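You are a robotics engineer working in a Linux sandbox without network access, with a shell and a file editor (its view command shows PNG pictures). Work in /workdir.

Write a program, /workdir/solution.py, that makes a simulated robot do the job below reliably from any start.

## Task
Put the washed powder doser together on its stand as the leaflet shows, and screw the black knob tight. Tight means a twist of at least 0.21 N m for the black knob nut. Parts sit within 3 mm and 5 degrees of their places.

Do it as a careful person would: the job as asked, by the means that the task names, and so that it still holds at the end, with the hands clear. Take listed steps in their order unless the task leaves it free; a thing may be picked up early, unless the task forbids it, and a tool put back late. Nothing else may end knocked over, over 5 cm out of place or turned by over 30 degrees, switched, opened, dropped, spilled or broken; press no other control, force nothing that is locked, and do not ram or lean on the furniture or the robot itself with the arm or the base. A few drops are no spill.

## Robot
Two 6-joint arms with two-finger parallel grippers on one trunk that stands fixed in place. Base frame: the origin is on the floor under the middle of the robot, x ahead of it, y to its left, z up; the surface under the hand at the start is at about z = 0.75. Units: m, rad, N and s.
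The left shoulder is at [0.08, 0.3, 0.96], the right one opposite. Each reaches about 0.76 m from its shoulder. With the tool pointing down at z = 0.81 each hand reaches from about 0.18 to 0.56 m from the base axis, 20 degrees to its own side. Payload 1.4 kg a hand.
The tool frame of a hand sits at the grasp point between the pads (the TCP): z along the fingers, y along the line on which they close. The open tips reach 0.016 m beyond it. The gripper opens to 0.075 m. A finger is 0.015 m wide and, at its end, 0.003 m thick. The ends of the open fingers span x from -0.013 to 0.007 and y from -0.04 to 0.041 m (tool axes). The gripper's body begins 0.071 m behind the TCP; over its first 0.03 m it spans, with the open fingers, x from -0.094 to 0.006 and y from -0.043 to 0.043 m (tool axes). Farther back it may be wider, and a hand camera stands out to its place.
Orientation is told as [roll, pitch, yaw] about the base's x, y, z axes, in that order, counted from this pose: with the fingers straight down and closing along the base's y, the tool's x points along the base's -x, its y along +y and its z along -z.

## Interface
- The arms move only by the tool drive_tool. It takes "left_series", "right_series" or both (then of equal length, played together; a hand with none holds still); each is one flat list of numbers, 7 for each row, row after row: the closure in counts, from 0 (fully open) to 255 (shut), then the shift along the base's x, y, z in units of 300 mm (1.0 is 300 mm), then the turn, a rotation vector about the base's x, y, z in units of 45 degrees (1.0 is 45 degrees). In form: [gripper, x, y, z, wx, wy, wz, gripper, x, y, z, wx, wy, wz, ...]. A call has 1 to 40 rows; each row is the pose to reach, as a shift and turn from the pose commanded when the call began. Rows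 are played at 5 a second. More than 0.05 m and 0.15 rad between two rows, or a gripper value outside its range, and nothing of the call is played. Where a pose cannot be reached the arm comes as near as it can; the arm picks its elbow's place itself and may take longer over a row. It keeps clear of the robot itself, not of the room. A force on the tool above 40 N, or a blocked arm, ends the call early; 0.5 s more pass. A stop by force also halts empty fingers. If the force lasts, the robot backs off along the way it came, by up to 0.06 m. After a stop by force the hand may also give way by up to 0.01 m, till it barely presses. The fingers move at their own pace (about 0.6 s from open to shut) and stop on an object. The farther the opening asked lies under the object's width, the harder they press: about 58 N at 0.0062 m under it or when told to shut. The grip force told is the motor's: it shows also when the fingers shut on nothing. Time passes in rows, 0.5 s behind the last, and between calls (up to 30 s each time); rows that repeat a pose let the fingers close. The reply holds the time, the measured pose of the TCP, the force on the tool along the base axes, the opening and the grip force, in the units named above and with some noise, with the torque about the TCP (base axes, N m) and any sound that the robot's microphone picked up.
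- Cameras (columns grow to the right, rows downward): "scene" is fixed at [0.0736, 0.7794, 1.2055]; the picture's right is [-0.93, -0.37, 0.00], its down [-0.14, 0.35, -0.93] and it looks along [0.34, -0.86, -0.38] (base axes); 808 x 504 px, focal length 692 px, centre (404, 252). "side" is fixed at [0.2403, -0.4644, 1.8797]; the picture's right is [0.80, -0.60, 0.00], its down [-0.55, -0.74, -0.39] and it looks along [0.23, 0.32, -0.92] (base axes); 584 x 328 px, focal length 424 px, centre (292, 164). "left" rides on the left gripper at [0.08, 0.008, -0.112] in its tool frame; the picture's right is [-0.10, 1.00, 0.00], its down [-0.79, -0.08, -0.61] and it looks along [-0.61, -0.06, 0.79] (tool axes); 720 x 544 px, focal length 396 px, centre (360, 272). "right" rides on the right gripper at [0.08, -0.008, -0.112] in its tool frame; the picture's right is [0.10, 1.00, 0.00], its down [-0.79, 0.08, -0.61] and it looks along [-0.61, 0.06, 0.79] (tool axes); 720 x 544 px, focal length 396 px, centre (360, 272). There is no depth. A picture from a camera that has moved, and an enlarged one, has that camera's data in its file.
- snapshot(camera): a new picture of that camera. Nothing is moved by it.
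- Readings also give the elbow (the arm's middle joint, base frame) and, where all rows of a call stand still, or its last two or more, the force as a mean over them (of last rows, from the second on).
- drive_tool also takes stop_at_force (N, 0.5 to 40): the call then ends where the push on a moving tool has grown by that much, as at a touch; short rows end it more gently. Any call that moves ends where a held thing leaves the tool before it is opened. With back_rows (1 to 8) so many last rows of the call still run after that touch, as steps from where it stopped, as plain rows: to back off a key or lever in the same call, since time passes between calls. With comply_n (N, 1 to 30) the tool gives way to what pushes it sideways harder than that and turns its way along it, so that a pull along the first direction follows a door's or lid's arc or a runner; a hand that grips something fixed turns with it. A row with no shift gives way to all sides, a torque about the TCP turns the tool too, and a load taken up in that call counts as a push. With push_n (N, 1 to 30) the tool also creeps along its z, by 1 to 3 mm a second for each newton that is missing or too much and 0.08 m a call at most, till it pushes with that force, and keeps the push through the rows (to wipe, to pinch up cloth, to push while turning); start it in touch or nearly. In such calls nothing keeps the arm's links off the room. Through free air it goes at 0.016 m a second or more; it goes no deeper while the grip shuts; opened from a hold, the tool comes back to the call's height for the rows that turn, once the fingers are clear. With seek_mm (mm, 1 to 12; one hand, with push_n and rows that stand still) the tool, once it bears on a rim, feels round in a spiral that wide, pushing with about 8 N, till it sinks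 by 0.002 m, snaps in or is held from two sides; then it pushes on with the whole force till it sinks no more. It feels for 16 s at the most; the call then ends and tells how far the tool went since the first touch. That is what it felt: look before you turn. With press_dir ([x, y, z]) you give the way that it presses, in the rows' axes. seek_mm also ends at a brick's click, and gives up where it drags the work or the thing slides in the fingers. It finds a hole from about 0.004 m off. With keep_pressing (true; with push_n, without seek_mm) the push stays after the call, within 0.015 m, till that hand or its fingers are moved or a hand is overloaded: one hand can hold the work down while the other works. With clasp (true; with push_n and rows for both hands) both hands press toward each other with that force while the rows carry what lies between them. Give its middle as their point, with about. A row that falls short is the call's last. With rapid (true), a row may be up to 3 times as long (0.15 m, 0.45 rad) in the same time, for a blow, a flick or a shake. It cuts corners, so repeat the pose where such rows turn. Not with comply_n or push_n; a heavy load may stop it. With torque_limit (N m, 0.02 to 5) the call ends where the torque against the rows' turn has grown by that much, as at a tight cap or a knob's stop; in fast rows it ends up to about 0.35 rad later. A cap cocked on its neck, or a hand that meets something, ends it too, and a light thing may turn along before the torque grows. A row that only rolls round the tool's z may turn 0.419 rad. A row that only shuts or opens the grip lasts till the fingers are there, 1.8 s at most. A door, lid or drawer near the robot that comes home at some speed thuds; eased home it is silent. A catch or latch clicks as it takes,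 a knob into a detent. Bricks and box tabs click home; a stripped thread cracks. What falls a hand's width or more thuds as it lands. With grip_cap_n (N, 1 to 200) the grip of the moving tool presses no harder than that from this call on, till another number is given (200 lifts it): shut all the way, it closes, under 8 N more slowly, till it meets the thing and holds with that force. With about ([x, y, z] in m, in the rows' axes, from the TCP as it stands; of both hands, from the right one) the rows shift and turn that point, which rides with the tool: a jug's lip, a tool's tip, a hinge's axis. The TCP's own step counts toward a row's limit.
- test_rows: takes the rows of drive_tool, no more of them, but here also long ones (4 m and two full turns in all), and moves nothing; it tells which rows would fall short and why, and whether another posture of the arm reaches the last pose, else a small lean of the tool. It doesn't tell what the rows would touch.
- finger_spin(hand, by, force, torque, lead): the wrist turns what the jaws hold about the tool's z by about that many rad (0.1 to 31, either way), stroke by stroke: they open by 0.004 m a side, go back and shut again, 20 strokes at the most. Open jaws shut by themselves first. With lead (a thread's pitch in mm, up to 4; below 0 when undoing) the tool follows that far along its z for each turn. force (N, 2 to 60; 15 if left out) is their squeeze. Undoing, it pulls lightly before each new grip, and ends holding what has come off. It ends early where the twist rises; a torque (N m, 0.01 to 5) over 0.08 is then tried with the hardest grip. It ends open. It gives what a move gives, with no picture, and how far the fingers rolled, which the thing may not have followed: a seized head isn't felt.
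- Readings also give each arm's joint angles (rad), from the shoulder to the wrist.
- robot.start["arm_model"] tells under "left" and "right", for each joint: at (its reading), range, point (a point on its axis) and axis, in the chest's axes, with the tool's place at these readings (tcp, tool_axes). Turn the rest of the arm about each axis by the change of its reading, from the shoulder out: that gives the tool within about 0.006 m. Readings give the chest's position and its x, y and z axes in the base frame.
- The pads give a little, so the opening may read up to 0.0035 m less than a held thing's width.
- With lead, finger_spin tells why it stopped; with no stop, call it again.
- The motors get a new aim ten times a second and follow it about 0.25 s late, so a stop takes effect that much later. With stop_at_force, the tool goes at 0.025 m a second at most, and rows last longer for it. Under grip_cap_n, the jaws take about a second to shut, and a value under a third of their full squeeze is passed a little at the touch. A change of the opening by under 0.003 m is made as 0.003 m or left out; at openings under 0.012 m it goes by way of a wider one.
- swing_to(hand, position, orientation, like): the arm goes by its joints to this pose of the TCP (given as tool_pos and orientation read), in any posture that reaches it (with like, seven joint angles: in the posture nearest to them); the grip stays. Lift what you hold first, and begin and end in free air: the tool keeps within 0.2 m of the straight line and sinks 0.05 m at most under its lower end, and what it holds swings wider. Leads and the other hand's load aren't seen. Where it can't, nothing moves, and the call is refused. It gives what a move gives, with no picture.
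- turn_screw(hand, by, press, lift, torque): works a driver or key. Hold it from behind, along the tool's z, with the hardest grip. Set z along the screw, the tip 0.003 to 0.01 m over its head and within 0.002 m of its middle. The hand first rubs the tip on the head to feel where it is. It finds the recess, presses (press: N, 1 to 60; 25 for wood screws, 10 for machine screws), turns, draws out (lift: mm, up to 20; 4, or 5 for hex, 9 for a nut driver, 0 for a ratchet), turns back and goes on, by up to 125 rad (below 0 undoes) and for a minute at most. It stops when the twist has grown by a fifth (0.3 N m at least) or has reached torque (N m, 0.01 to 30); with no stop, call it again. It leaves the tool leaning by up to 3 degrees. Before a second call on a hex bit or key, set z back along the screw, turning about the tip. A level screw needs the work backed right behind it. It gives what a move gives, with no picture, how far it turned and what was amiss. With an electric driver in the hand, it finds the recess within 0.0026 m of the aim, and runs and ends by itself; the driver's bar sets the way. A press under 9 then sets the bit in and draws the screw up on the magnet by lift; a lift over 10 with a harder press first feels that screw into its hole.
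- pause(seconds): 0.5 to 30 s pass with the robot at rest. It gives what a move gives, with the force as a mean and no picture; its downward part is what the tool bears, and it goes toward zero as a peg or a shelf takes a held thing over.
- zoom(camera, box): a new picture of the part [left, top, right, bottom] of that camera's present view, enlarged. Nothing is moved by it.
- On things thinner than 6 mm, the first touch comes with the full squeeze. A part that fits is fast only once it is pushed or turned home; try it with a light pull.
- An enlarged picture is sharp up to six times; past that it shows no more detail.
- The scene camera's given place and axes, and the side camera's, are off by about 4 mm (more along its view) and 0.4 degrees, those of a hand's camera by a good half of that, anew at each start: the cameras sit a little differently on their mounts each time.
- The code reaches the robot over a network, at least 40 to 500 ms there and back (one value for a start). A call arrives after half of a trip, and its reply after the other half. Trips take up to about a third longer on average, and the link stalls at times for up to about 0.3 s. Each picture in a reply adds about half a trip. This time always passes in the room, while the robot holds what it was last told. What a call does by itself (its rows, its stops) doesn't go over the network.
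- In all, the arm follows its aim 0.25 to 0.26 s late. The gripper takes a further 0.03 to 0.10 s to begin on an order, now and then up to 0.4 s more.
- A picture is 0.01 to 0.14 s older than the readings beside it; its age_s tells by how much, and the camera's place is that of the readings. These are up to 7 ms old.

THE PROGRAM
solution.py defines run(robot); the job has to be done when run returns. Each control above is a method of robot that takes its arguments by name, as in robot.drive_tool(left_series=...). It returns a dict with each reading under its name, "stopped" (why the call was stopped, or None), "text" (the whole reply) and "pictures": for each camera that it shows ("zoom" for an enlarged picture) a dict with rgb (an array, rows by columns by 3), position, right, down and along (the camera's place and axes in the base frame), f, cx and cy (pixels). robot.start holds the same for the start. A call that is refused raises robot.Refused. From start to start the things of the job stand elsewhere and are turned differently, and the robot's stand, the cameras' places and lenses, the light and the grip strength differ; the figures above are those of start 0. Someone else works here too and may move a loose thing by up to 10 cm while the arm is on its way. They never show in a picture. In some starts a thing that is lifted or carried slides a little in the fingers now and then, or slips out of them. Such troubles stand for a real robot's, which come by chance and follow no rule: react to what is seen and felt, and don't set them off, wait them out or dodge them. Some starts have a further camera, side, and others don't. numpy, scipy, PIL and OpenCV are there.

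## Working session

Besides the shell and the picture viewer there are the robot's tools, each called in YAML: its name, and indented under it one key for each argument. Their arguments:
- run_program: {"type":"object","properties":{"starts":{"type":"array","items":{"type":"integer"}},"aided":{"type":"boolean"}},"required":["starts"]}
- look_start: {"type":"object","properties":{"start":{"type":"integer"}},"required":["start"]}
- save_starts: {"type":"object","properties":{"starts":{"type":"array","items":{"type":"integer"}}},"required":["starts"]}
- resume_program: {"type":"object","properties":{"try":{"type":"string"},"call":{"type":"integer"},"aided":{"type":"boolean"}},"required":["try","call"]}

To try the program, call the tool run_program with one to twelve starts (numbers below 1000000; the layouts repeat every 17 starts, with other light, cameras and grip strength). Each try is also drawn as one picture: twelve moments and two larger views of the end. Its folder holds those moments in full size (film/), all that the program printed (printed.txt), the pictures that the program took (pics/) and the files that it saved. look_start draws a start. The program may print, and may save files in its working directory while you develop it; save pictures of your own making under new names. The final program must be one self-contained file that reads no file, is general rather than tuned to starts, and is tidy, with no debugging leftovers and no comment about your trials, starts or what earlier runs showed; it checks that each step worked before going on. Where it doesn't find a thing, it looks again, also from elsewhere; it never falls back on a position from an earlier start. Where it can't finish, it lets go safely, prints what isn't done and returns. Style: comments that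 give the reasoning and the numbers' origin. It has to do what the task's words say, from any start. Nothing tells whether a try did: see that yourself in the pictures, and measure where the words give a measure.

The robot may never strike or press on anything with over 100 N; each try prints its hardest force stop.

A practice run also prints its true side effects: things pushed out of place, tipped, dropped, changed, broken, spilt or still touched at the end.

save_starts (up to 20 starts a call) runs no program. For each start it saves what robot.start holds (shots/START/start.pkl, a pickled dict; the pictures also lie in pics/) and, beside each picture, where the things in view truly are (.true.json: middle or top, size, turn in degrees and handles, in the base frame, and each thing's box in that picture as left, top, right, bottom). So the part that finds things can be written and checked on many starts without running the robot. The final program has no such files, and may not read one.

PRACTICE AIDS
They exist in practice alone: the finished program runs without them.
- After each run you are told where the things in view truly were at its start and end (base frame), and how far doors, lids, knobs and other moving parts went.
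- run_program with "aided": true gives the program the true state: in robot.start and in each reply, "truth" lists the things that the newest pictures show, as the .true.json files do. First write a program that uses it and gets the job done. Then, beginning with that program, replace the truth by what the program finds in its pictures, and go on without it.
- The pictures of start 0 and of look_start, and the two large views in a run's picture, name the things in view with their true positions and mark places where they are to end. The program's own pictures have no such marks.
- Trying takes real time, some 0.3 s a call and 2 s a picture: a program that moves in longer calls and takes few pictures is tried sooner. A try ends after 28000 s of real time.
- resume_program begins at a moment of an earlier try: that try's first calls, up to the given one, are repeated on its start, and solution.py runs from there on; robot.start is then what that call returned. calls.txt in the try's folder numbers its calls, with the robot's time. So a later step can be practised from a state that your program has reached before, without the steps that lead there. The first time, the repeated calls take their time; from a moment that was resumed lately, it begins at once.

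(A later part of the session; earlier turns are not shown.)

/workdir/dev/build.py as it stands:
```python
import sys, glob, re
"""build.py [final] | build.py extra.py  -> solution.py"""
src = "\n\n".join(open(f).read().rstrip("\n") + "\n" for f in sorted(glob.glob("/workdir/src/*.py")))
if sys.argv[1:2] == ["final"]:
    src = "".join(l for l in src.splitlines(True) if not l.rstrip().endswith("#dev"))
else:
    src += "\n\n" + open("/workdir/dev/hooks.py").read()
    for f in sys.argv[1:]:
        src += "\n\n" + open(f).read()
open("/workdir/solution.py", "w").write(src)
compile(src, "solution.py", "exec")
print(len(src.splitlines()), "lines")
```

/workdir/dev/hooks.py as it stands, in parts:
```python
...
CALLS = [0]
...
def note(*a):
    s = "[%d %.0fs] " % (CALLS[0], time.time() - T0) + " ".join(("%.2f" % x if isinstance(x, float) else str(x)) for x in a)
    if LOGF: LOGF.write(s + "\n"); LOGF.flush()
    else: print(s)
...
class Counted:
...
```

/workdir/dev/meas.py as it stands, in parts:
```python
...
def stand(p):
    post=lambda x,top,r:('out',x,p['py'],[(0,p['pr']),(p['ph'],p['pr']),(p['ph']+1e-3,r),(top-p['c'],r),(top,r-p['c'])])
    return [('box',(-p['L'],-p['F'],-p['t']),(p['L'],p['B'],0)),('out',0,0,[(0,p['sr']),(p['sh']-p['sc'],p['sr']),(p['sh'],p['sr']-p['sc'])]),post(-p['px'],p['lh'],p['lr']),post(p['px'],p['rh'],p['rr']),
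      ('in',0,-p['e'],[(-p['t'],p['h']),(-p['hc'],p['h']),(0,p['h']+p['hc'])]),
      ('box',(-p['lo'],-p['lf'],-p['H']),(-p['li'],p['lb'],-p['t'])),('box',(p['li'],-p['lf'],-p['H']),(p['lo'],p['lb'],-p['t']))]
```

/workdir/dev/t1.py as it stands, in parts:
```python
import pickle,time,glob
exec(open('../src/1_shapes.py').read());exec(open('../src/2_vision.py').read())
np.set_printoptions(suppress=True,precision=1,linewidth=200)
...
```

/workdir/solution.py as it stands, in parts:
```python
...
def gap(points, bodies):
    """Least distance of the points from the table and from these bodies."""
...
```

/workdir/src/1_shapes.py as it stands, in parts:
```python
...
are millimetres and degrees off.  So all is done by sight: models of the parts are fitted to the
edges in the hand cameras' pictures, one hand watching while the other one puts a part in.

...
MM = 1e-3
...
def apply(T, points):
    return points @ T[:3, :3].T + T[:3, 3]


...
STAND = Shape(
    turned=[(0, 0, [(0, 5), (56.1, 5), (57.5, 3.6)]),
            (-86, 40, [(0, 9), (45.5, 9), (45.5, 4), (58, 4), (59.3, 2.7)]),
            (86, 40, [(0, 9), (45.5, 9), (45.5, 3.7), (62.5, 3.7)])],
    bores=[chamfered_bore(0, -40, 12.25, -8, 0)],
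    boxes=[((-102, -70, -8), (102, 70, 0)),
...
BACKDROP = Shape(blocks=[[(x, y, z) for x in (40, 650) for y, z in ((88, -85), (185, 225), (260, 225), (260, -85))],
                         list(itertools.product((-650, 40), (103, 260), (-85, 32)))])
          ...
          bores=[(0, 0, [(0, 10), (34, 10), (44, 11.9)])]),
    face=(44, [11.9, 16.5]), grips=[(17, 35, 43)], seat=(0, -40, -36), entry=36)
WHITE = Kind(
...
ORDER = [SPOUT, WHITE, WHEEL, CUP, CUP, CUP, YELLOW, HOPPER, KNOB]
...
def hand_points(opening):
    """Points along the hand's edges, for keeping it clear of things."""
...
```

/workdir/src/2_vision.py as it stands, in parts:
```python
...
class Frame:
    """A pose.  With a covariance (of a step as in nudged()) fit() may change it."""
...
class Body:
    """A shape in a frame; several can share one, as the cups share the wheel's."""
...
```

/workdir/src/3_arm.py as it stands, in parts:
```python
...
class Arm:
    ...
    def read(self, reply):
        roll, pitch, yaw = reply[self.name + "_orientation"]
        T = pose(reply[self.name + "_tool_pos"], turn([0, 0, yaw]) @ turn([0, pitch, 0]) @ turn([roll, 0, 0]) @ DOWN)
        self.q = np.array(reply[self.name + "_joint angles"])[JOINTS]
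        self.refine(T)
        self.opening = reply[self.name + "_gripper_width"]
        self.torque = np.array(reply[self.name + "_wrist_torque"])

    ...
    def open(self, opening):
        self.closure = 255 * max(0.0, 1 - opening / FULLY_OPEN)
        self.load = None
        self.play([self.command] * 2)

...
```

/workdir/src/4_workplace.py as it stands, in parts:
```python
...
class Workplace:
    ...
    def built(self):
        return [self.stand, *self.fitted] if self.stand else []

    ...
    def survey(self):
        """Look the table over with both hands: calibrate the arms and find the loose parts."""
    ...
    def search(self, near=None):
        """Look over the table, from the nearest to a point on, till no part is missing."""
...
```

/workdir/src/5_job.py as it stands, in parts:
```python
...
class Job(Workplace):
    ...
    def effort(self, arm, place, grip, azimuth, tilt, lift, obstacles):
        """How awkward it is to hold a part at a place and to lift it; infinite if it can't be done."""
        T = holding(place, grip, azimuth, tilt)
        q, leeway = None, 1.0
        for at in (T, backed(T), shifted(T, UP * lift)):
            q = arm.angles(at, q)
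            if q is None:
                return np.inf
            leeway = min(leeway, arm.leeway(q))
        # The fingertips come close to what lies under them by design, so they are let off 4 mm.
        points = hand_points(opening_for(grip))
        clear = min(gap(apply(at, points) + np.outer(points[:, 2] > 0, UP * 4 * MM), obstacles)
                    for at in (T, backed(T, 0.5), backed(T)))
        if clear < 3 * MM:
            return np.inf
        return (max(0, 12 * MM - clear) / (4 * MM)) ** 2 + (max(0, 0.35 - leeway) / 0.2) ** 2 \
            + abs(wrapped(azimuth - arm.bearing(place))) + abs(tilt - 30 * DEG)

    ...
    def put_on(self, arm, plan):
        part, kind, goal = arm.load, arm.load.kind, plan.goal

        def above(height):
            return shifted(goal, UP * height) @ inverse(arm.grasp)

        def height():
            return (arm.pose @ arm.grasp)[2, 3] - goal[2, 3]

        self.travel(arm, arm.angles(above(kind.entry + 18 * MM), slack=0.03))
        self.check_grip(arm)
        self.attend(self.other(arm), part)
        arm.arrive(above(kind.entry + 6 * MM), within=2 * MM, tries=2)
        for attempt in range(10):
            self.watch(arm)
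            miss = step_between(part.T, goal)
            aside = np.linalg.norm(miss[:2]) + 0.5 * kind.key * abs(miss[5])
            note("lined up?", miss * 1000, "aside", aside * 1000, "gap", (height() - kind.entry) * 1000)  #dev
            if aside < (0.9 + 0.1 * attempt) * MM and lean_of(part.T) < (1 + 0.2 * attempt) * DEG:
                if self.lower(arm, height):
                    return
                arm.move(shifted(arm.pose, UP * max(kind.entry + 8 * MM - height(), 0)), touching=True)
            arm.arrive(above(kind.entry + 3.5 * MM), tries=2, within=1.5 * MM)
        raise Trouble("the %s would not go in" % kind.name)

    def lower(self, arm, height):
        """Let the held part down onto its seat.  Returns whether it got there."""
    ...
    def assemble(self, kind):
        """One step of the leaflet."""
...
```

```bash
cd /workdir && python3 - <<'E'
p='src/1_shapes.py';s=open(p).read()
s=s.replace("grips=[(17, 35, 43)]","grips=[(17, 34.5, 43)]")
open(p,'w').write(s)
p='src/5_job.py';s=open(p).read()
s=s.replace("they are let off 4 mm.","they are let off 6 mm.").replace("UP * 4 * MM), obstacles)","UP * 6 * MM), obstacles)")
s=s.replace('''                if self.lower(arm, height):''','''                # The fingertips may land on the stand before the part does; it slides the rest.
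                floor = max(0, -gap(apply(above(0), hand_points(round(arm.opening, 3))), self.built()))
                if self.lower(arm, lambda: height() - floor):''')
open(p,'w').write(s)
E
cat > dev/state.py <<'E'
KINDS = {k.name: k for k in ORDER}
def save(job, tag):
    B = lambda b: b and (b.kind.name, b.T)
    D = dict(calls=CALLS[0], stand=job.stand.T, loose=[B(b) for b in job.loose], fitted=[B(b) for b in job.fitted],
             sight=[(job.arms.index(s[0]), *s[1:]) for s in job.sightings], start={k: v for k, v in job.arms[0].robot.start.items()},
             arms=[{k: (B(v) if k == "load" else v) for k, v in vars(a).items() if k not in ("robot", "lens")} for a in job.arms])
    if tag != "0": D["start"] = dict(D["start"], pictures={k: v for k, v in D["start"]["pictures"].items() if k in ("left", "right")})
    pickle.dump(D, open("state_%s.pkl" % tag, "wb"))
    note("CHECKPOINT", tag, "call", CALLS[0])
def load(robot, path):
    D = pickle.load(open(path, "rb"))
    robot = Counted(robot); robot.start = D["start"]; CALLS[0] = D["calls"]
    job = Job(robot)
    B = lambda b: b and Body(KINDS[b[0]].shape, Frame(b[1]), kind=KINDS[b[0]])
    job.stand = Body(STAND, Frame(D["stand"])); job.backdrop = Body(BACKDROP, job.stand.frame)
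    job.loose, job.fitted = [B(b) for b in D["loose"]], [B(b) for b in D["fitted"]]
    job.sightings = [(job.arms[s[0]], *s[1:]) for s in D["sight"]]
    for a, d in zip(job.arms, D["arms"]):
        vars(a).update(d); a.load = B(a.load)
    return job
E
cat > dev/r2.py <<'E'
import traceback
def run(robot):
    job = Job(Counted(robot))
    try:
        job.survey(); job.search(); save(job, "0")
        for n, kind in enumerate(ORDER[:8]):
            job.assemble(kind); save(job, str(n + 1))
    except Exception:
        note(traceback.format_exc()); print(traceback.format_exc()[-600:])
E
python3 dev/build.py dev/state.py dev/r2.py
```

```text
1565 lines
```

run_program:
  starts: [0,2]

```text
start 0: the program ran to its end; ended at 595 s after 298 calls; force stops 0; side effects: none; picture: runs/008_start0/film.png
truly, at the start (base frame, m): outlet spout middle [0.386, 0.071, 0.772], turned -69.0 degrees; white wear plate middle [0.59, 0.178, 0.765], turned -64.0 degrees; blue cup wheel middle [0.456, 0.236, 0.762], turned -83.0 degrees; measuring cup middle [0.44, -0.146, 0.768], turned -95.0 degrees; measuring cup middle [0.41, -0.291, 0.768], turned -80.0 degrees; measuring cup middle [0.423, -0.345, 0.768], turned -77.0 degrees; yellow top plate middle [0.577, -0.307, 0.764], turned -113.0 degrees; powder hopper middle [0.548, -0.474, 0.791], turned -2.0 degrees; black knob nut middle [0.457, 0.0, 0.761], turned 116.0 degrees; leaflet middle [0.73, -0.394, 0.899], turned -91.0 degrees; berry powder tub middle [0.738, 0.276, 0.806], turned -94.0 degrees; orange powder tub middle [0.737, 0.151, 0.806], turned -106.0 degrees
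truly, at the end (base frame, m): outlet spout middle [0.539, -0.072, 0.821], turned -93.0 degrees; white wear plate middle [0.579, -0.073, 0.85], turned -91.0 degrees; blue cup wheel middle [0.579, -0.073, 0.855], turned -91.0 degrees; measuring cup middle [0.599, -0.038, 0.861], turned -90.0 degrees; measuring cup middle [0.599, -0.107, 0.861], turned -57.0 degrees; measuring cup middle [0.538, -0.073, 0.861], turned -44.0 degrees; yellow top plate middle [0.579, -0.072, 0.881], turned -90.0 degrees; powder hopper middle [0.62, -0.072, 0.921], turned 90.0 degrees; black knob nut middle [0.457, 0.0, 0.761], turned 116.0 degrees; orange powder tub middle [0.737, 0.151, 0.806], turned -106.0 degrees; leaflet middle [0.73, -0.394, 0.899], turned -91.0 degrees; berry powder tub middle [0.738, 0.276, 0.806], turned -94.0 degrees

start 2: the program ran to its end; ended at 170 s after 56 calls; force stops 0; side effects: none; picture: runs/008_start2/film.png
truly, at the start (base frame, m): outlet spout middle [0.39, 0.008, 0.772], turned -117.0 degrees; white wear plate middle [0.596, 0.026, 0.765], turned -67.0 degrees; blue cup wheel middle [0.526, 0.135, 0.762], turned -98.0 degrees; measuring cup middle [0.402, -0.249, 0.768], turned -89.0 degrees; measuring cup middle [0.339, -0.374, 0.768], turned -123.0 degrees; measuring cup middle [0.364, -0.435, 0.768], turned -101.0 degrees; yellow top plate middle [0.493, -0.403, 0.764], turned -122.0 degrees; powder hopper middle [0.386, -0.537, 0.791], turned -23.0 degrees; black knob nut middle [0.389, -0.106, 0.761], turned 67.0 degrees; leaflet middle [0.63, -0.488, 0.899], turned -101.0 degrees; berry powder tub middle [0.764, 0.124, 0.806], turned -105.0 degrees
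truly, at the end (base frame, m): outlet spout middle [0.39, 0.008, 0.772], turned -117.0 degrees; white wear plate middle [0.596, 0.026, 0.765], turned -67.0 degrees; blue cup wheel middle [0.526, 0.135, 0.762], turned -98.0 degrees; measuring cup middle [0.402, -0.249, 0.768], turned -89.0 degrees; measuring cup middle [0.339, -0.374, 0.768], turned -123.0 degrees; measuring cup middle [0.364, -0.435, 0.768], turned -101.0 degrees; yellow top plate middle [0.493, -0.403, 0.764], turned -122.0 degrees; powder hopper middle [0.386, -0.537, 0.791], turned -23.0 degrees; black knob nut middle [0.389, -0.106, 0.761], turned 67.0 degrees; leaflet middle [0.63, -0.488, 0.899], turned -101.0 degrees; berry powder tub middle [0.764, 0.124, 0.806], turned -105.0 degrees; orange powder tub middle [0.739, 0.001, 0.806], turned -117.0 degrees
Traceback (most recent call last):
  File "solution.py", line 1561, in run
    job.survey(); job.search(); save(job, "0")
                  ~~~~~~~~~~^^
  File "solution.py", line 1189, in search
    raise Trouble("the %s was not found" % self.missing()[0].name)
<run_path>.Trouble: the powder hopper was not found
```

```bash
cd /workdir; ls runs | tail -2; grep -v "  drive" runs/008_start0/log.txt | cut -c1-330 | tail -n +12 | head -120
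```

```text
008_start0
008_start2
[28 105s] vote powder hopper [ 527.4 -492.4  751.6] yaw 176.2 lean 0.2 299.09
[28 112s] vote white wear plate [591.1 159.3 748.8] yaw -66.2 lean 0.2 368.73
[28 115s] vote yellow top plate [ 563.3 -327.4  750.7] yaw 5.1 lean 0.1 347.56
[28 118s] vote blue cup wheel [459.7 223.8 748.7] yaw 34.9 lean 0.3 422.53
[28 118s] vote blue cup wheel [459.7 223.8 748.7] yaw 34.9 lean 0.3 420.90
[28 122s] vote outlet spout [386.9  57.2 748.7] yaw 0.0 lean 0.2 96.13
[28 122s] vote outlet spout [571.9 -43.9 749.6] yaw -0.0 lean 0.1 0
[28 126s] vote measuring cup [ 430.6 -158.9  749.8] yaw -0.0 lean 0.1 120.40
[28 126s] vote measuring cup [ 396.7 -306.7  750.5] yaw -0.0 lean 0.2 97.29
[28 126s] vote measuring cup [ 406.9 -361.1  750.8] yaw 0.0 lean 0.1 68.54
[28 128s] vote black knob nut [451.5 -14.6 749.9] yaw -0.0 lean 0.1 78.44
[28 128s] CHECKPOINT 0 call 28
[28 129s] PLAN outlet spout 3.52 right [17.0 34.5 43.0] 30.00 47.53 [533.3 -89.1 799.0] yaw -23.5 lean 0.0
[31 165s] recheck outlet spout [384.1  60.1 750.6] yaw 0.0 lean 0.1 was [386.9  57.2 748.7] yaw 0.0 lean 0.2 0.85 181.11
[32 167s] arrive right [ 1.0  1.0  1.0 -1.0  1.0  1.0] [-0.4 -1.8 -2.9 -7.1  4.4 -6.0]
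[33 169s] arrive right [ 1.0  1.0  1.0 -1.0  1.0  1.0] [-0.0  1.2  2.7  2.3 -1.7  4.0]
[35 173s] recheck outlet spout [384.1  60.0 750.9] yaw 0.0 lean 0.2 was [384.1  60.1 750.6] yaw 0.0 lean 0.1 0.86 226.45
[35 173s] grasp miss [-1.0 -0.5 -2.1]
[36 176s] arrive right [ 1.0  1.0 -1.0 -1.0  1.0  1.0] [ -3.8  -3.0  -6.5 -12.2   9.2  -4.0]
[37 178s] recheck outlet spout [383.6  60.0 750.8] yaw 0.0 lean 0.0 was [384.1  60.0 750.9] yaw 0.0 lean 0.2 0.86 222.28
[37 178s] grasp miss [-4.5 -3.0 -6.6]
[38 181s] arrive right [ 1.0  1.0 -1.0 -1.0  1.0  1.0] [ 2.2  1.8  4.3  9.5 -8.6  1.0]
[39 182s] recheck outlet spout [383.6  59.9 751.1] yaw 0.0 lean 0.0 was [383.6  60.0 750.8] yaw 0.0 lean 0.0 0.87 221.24
[39 182s] grasp miss [2.2 1.7 4.8]
[40 185s] arrive right [ 1.0  1.0 -1.0 -1.0  1.0  1.0] [ 1.4 -0.4 -1.6 -1.0 -0.8 -0.0]
[45 213s] arrive right [ 1.0  1.0  1.0 -1.0  1.0  1.0] [ 0.3  0.7  1.4 -1.3  0.9  1.3]
[47 215s] measure outlet spout [  2.6 -39.7   4.7] yaw 69.0 lean 1.7 sd [0.1 0.1 0.1 2.5 2.4 0.1] moved [  0.3  -0.8   0.6 -30.5  -4.2  -0.0] [(0.84, 346), (0.93, 1468)] [array([ 0.0,  1.2,  0.2, -0.1, -2.2,  2.4]), array([ 0.4, -1.5, -0.5,  1.1,  1.0,  0.7])]
[47 215s] lined up? [ -0.2   2.7 -40.7  28.7   3.1   0.6] aside 2.66 gap 4.67
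[48 219s] arrive right [ 1.0  1.0  1.0 -1.0  1.0  1.0] [-1.4  1.0 -1.6  1.3 -2.4 -1.7]
[49 223s] arrive right [ 1.0  1.0  1.0 -1.0  1.0  1.0] [ 0.9 -0.6 -0.6 -0.7 -3.1 -0.2]
[51 226s] measure outlet spout [ -0.2 -40.7   4.0] yaw 69.1 lean 0.1 sd [0.1 0.1 0.1 2.6 2.4 0.1] moved [-0.0  0.9  0.1 -2.2 -2.9 -0.0] [(0.84, 346), (0.95, 1477)] [array([ 0.0,  1.3,  0.2, -0.2, -1.9,  2.2]), array([ 0.5, -1.3, -0.2,  0.5,  0.8, -0.2])]
[51 226s] lined up? [  0.7  -0.3 -40.0   1.4  -1.9  -0.1] aside 0.79 gap 4.02
[52 230s] lowered 39.23 29.23 29.71
[53 233s] lowered 29.71 19.71 19.52
[54 237s] lowered 19.52 9.52 9.90
[55 241s] lowered 9.90 -0.10 0.42
[61 251s] measure outlet spout [ -0.1 -40.6 -35.9] yaw 69.1 lean 0.2 sd [0.1 0.1 0.1 2.7 2.4 0.1] moved [-0.6  0.1  0.1 -0.9  2.7  0.0] [(0.87, 390), (0.93, 1779)] [array([-0.0,  1.2,  0.2, -0.0, -1.9,  2.4]), array([-0.1, -0.1, -1.3, -0.7,  2.0,  2.1])]
[61 251s] SEATED outlet spout [-0.6  0.1  0.1 -0.9  2.7  0.0]
[61 251s] CHECKPOINT 1 call 61
[61 252s] PLAN white wear plate 1.12 left [12.0 11.5 28.0] 50.00 -2.86 [573.3 -90.9 835.0] yaw -92.6 lean 0.0
[64 258s] recheck white wear plate [592.8 161.7 749.5] yaw -65.8 lean 0.2 was [591.1 159.3 748.8] yaw -66.2 lean 0.2 0.97 393.36
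[65 259s] arrive left [-1.0  1.0 -1.0 -1.0  1.0  1.0] [-1.3  0.7 -1.6  2.2 -0.9 -0.8]
[67 263s] recheck white wear plate [593.0 160.8 749.7] yaw -65.9 lean 0.1 was [592.8 161.7 749.5] yaw -65.8 lean 0.2 0.80 481.75
[67 263s] grasp miss [ 0.8 -0.5 -0.7]
[74 304s] arrive left [ 1.0  1.0  1.0 -1.0  1.0  1.0] [-3.2 -0.7 -5.8  8.1 12.2 -9.1]
[75 308s] arrive left [ 1.0  1.0  1.0 -1.0  1.0  1.0] [ 0.6 -0.5  3.4 -0.4 -1.2  3.4]
[77 311s] measure white wear plate [-1.5 -1.0 56.8] yaw -0.3 lean 0.4 sd [0.1 0.1 0.0 0.7 0.8 2.4] moved [-0.3  0.2 -1.0 -0.0  2.4 -1.0] [(0.84, 914), (0.9, 547), (0.71, 224)] [array([ 0.2,  0.9, -1.8,  3.7,  1.6, -1.5]), array([-0.3, -0.5, -0.2,  0.5, -4.4, -1.7])]
[77 311s] lined up? [  0.9  -1.5 -56.8  -4.0  -4.8   5.4] aside 1.88 gap -0.70
[78 315s] arrive left [ 1.0  1.0  1.0 -1.0  1.0  1.0] [-1.0  0.9 -2.8  0.4  5.9 -6.9]
[79 318s] arrive left [ 1.0  1.0  1.0 -1.0  1.0  1.0] [-0.2  1.2 -2.5  1.2 -4.4  7.2]
[81 320s] measure white wear plate [ 1.2 -0.0 64.0] yaw -0.5 lean 0.3 sd [0.1 0.1 0.0 0.7 0.8 2.5] moved [ 0.0 -0.7  2.5 -4.1 -0.6  0.4] [(0.82, 907), (0.9, 567), (0.76, 181)] [array([-0.0,  0.9, -1.8,  3.6,  0.4, -2.0]), array([-0.5, -0.4, -0.1,  0.1, -4.5, -2.2])]
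[81 320s] lined up? [  0.1   1.2 -64.0   1.6  -4.1   8.2] aside 1.32 gap 6.47
[82 323s] arrive left [ 1.0  1.0  1.0 -1.0  1.0  1.0] [-0.8  0.3  4.7 -1.8  2.9 -2.7]
[83 325s] arrive left [ 1.0  1.0  1.0 -1.0  1.0  1.0] [ 0.2 -0.7 -0.7 -0.5 -4.4  0.7]
[85 328s] measure white wear plate [-0.8 -0.3 61.6] yaw 0.1 lean 0.2 sd [0.1 0.1 0.0 0.7 0.8 2.5] moved [-0.0 -0.8  2.3 -3.9 -1.3  2.3] [(0.82, 908), (0.91, 557), (0.67, 181)] [array([ 0.2,  0.9, -2.0,  3.7,  0.8, -1.2]), array([-0.4, -0.4, -0.1,  0.0, -4.3, -2.0])]
[85 328s] lined up? [  0.2  -0.8 -61.6  -0.3  -4.0  -0.9] aside 0.85 gap 4.11
[86 331s] lowered 61.61 51.50 51.56
[87 335s] lowered 51.56 41.56 39.98
[88 337s] lowered 39.98 29.98 29.13
[89 340s] lowered 29.13 19.13 19.67
[90 344s] lowered 19.67 9.67 9.10
[91 347s] lowered 9.10 -0.90 0.08
[97 355s] measure white wear plate [-0.2 -0.3  0.3] yaw -0.1 lean 0.1 sd [0.0 0.0 0.0 0.8 0.8 1.6] moved [-0.3  0.2  0.3 -0.2  0.8 -0.9] [(0.94, 742), (0.9, 880), (0.81, 307)] [array([ 0.7,  1.0, -1.5,  3.5,  3.4, -3.9]), array([-0.8, -0.5,  0.4, -0.9, -3.9, -3.2])]
[97 355s] SEATED white wear plate [-0.3  0.2  0.3 -0.2  0.8 -0.9]
[97 355s] CHECKPOINT 2 call 97
[97 356s] PLAN blue cup wheel 1.03 left [18.0 13.5 23.4] 50.00 -28.83 [573.3 -90.9 843.0] yaw 27.4 lean 0.0
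[100 368s] recheck blue cup wheel [460.3 223.1 747.4] yaw 35.1 lean 0.3 was [459.7 223.8 748.7] yaw 34.9 lean 0.3 0.93 615.80
[101 370s] arrive left [ 1.0  1.0 -1.0 -1.0  1.0  1.0] [-1.4 -0.3  3.0  0.5 -5.1  1.1]
[102 371s] arrive left [ 1.0  1.0 -1.0 -1.0  1.0  1.0] [ 2.2 -0.3  0.7 -0.5 -2.5  0.9]
[104 373s] recheck blue cup wheel [460.0 220.8 747.7] yaw 34.9 lean 0.3 was [460.3 223.1 747.4] yaw 35.1 lean 0.3 0.96 485.45
[104 373s] grasp miss [-0.3 -2.0 -1.6]
[109 391s] arrive left [ 1.0  1.0  1.0 -1.0  1.0  1.0] [-0.4 -0.3 -0.9  4.5  6.1  0.9]
[111 393s] measure blue cup wheel [-0.6  0.5 35.5] yaw 119.9 lean 0.6 sd [0.0 0.0 0.0 0.6 0.6 2.2] moved [-0.2 -0.2 -0.2 -4.0 -6.5  0.9] [(0.97, 931), (0.88, 637), (0.82, 335), (0.89, 535)] [array([ 0.5,  0.8, -0.7,  2.2,  2.3, -2.5]), array([-0.6,  0.5,  0.1, -1.5,  0.0, -4.0])]
[111 394s] lined up? [ -0.6  -0.6 -27.5   5.7   8.9   2.6] aside 0.83 gap 5.51
[112 400s] lowered 27.51 16.00 14.93
[113 405s] lowered 14.93 4.93 2.98
[114 409s] lowered 2.98 -3.00 0.37
[120 420s] measure blue cup wheel [-0.1  0.2  8.2] yaw 120.2 lean 0.0 sd [0.0 0.0 0.0 0.7 0.7 1.4] moved [ 0.2  0.1  0.2 -0.2 -0.5  2.6] [(0.92, 1137), (0.91, 786), (1.0, 19), (0.72, 271)] [array([ 0.1,  0.3, -1.3,  1.3,  0.6, -1.1]), array([-0.6,  0.4,  0.0, -1.5, -1.4, -2.7])]
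[120 420s] SEATED blue cup wheel [ 0.2  0.1  0.2 -0.2 -0.5  2.6]
[120 420s] CHECKPOINT 3 call 120
[120 424s] PLAN measuring cup 0.62 right [13.0 25.0 33.8] 35.00 20.81 [594.7 -57.1 843.4] yaw 3.6 lean 0.0
[124 441s] recheck measuring cup [ 430.6 -160.4  750.6] yaw -0.0 lean 0.2 was [ 430.6 -158.9  749.8] yaw -0.0 lean 0.1 0.90 184.54
[125 442s] arrive right [ 1.0  1.0  1.0 -1.0  1.0  1.0] [ 0.6  1.3  3.0  2.1 -4.9  0.7]
[126 444s] arrive right [ 1.0  1.0  1.0 -1.0  1.0  1.0] [ 1.3  0.2  0.8  2.0 -3.9  0.7]
[128 446s] recheck measuring cup [ 430.2 -160.0  749.9] yaw -0.0 lean 0.2 was [ 430.6 -160.4  750.6] yaw -0.0 lean 0.2 0.89 233.94
[128 446s] grasp miss [-0.8 -0.6 -1.4]
[134 469s] arrive right [ 1.0  1.0  1.0 -1.0  1.0  1.0] [-3.5  2.5  4.9  1.6  7.8  4.0]
[135 473s] arrive right [ 1.0  1.0  1.0 -1.0  1.0  1.0] [  3.1  -1.3   1.0  -0.7 -10.5  -1.1]
[137 476s] measure measuring cup [-34.6  14.7  24.1] yaw 96.3 lean 1.0 sd [0.1 0.1 0.0 3.0 3.4 0.1] moved [ -0.4  -0.2   0.3 -17.5  -3.3  -0.0] [(0.84, 415), (0.87, 1023), (0.69, 4), (0.74, 283), (0.92, 914)] [array([-0.1, -0.1, -0.3, -0.3, -3.0,  1.4]), array([-1.0, -1.4, -1.1,  1.7,  1.3,  2.0])]
[137 476s] lined up? [  5.2  -0.2 -15.7  15.7  -8.7  -2.7] aside 5.22 gap 4.06
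[138 480s] arrive right [ 1.0  1.0  1.0 -1.0  1.0  1.0] [-0.8  1.5 -4.3  1.1 -0.2 -1.1]
[139 483s] arrive right [ 1.0  1.0  1.0 -1.0  1.0  1.0] [-1.2 -1.3  0.4  1.2  4.2 -1.9]
[141 485s] measure measuring cup [-35.7  21.1  22.8] yaw 96.4 lean 0.4 sd [0.1 0.1 0.0 3.0 3.4 0.1] moved [ 1.2  0.9  1.2 -3.2 -2.5  0.0] [(0.83, 416), (0.87, 1027), (0.69, 4), (0.71, 306), (0.93, 1095)] [array([-0.1, -0.1, -0.3, -0.3, -3.2,  1.3]), array([-1.2, -1.5, -1.4,  1.4,  1.3,  2.0])]
[141 485s] lined up? [ -1.3  -0.9 -14.4   3.5   5.6  -3.4] aside 1.58 gap 2.84
[142 488s] arrive right [ 1.0  1.0  1.0 -1.0  1.0  1.0] [ 1.5 -1.4  2.3 -1.8 -1.5  1.0]
[143 491s] arrive right [ 1.0  1.0  1.0 -1.0  1.0  1.0] [ 0.9  1.7 -0.4  1.6 -2.3  3.4]
[145 494s] measure measuring cup [-32.7  19.8  24.3] yaw 96.1 lean 0.1 sd [0.1 0.1 0.0 3.0 3.5 0.1] moved [ 2.0  1.2  1.7 -0.7 -3.8  0.0] [(0.84, 414), (0.88, 1050), (0.69, 4), (0.7, 306), (0.93, 1110)] [array([-0.1, -0.2, -0.3, -0.3, -3.2,  1.6]), array([-1.1, -1.7, -1.2,  1.2,  0.7,  1.7])]
[145 494s] lined up? [  0.2   2.0 -15.9   1.7   0.9   2.3] aside 1.96 gap 4.28
[146 497s] arrive right [ 1.0  1.0  1.0 -1.0  1.0  1.0] [-2.0 -0.3 -3.7 -7.5  3.1 -3.9]
[147 500s] arrive right [ 1.0  1.0  1.0 -1.0  1.0  1.0] [ 0.2  0.2  4.9  5.5 -5.7 -0.3]
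[149 503s] measure measuring cup [-34.7  19.2  18.0] yaw 96.2 lean 0.4 sd [0.1 0.1 0.1 3.1 3.8 0.1] moved [ 1.1  1.1  1.3 -1.9 -7.2 -0.0] [(0.84, 364), (0.77, 1021), (0.74, 5), (0.83, 305), (0.9, 1104)] [array([ 0.3,  0.3, -0.6, -1.0, -3.6, -0.7]), array([-1.3, -0.6, -1.8, -0.7,  0.5,  0.3])]
[149 503s] lined up? [ 0.7 -0.0 -9.6  7.6  0.7 -0.9] aside 0.68 gap -1.99
[150 515s] lowered 9.61 -0.39 0.28
[156 529s] measure measuring cup [-34.6  19.3   8.6] yaw 96.2 lean 0.4 sd [0.1 0.1 0.1 3.7 4.2 0.1] moved [-0.6 -0.1  0.2 -0.8 -7.7  0.0] [(0.91, 405), (0.83, 1094), (0.6, 5), (0.81, 286), (0.87, 709)] [array([-0.4, -0.5, -0.4,  0.2, -4.0,  3.0]), array([-1.1, -0.2, -2.4, -1.7,  2.1, -0.1])]
[156 529s] SEATED measuring cup [-0.6 -0.1  0.2 -0.8 -7.7  0.0]
[156 529s] CHECKPOINT 4 call 156
[156 532s] PLAN measuring cup 1.03 right [13.0 25.0 33.8] 30.00 -1.18 [ 591.8 -126.4  843.4] yaw 19.2 lean 0.0
[159 542s] recheck measuring cup [ 395.4 -305.9  750.6] yaw -0.0 lean 0.2 was [ 396.7 -306.7  750.5] yaw -0.0 lean 0.2 0.91 188.09
[160 543s] arrive right [ 1.0  1.0  1.0 -1.0  1.0  1.0] [  1.2  -0.7   4.0  -2.4 -12.7   0.7]
[161 545s] arrive right [ 1.0  1.0  1.0 -1.0  1.0  1.0] [-1.7  1.5 -1.7 -0.3  5.2 -0.3]
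[163 548s] recheck measuring cup [ 395.1 -304.0  749.6] yaw -0.0 lean 0.2 was [ 395.4 -305.9  750.6] yaw -0.0 lean 0.2 0.90 237.05
[163 548s] grasp miss [1.4 1.1 0.4]
[168 564s] arrive right [ 1.0  1.0  1.0 -1.0  1.0  1.0] [  1.2   0.9   5.3  -0.9 -11.5   2.6]
[169 567s] arrive right [ 1.0  1.0  1.0 -1.0  1.0  1.0] [ 1.9 -1.4  2.4  4.8 -4.6 -8.0]
[171 570s] measure measuring cup [34.1 16.7 22.7] yaw 112.3 lean 1.4 sd [0.1 0.1 0.1 3.7 3.9 0.1] moved [-0.7  0.1  0.2 -5.4 14.9 -0.0] [(0.84, 337), (0.89, 862), (0.64, 49), (0.75, 319), (0.95, 1075), (0.77, 331)] [array([ 0.5,  1.6, -0.5, -4.2,  0.4, -5.3]), array([-0.3, -0.8, -0.9,  0.7,  3.0,  0.0])]
[171 570s] lined up? [  3.4  -0.6 -14.3   9.3 -22.6  -8.0] aside 3.44 gap 2.65
[172 573s] arrive right [ 1.0  1.0  1.0 -1.0  1.0  1.0] [ 0.7  1.3 -5.9 -1.6  8.5  5.5]
[173 575s] arrive right [ 1.0  1.0  1.0 -1.0  1.0  1.0] [-0.9  0.2 -3.3 -1.4  1.3  2.5]
[175 578s] measure measuring cup [34.4 21.4 27.6] yaw 111.6 lean 0.3 sd [0.1 0.1 0.1 3.9 4.2 0.1] moved [ 0.6  0.9  0.9 -0.9 -6.1 -0.0] [(0.86, 344), (0.87, 938), (0.67, 50), (0.73, 292), (0.94, 1080), (0.77, 332)] [array([ 0.3,  1.3, -0.7, -4.0, -0.4, -4.4]), array([-0.2, -0.6,  0.1,  0.8,  1.4, -0.9])]
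[175 578s] lined up? [ -1.3  -0.1 -19.2  -1.4   5.8   3.4] aside 1.29 gap 7.58
```

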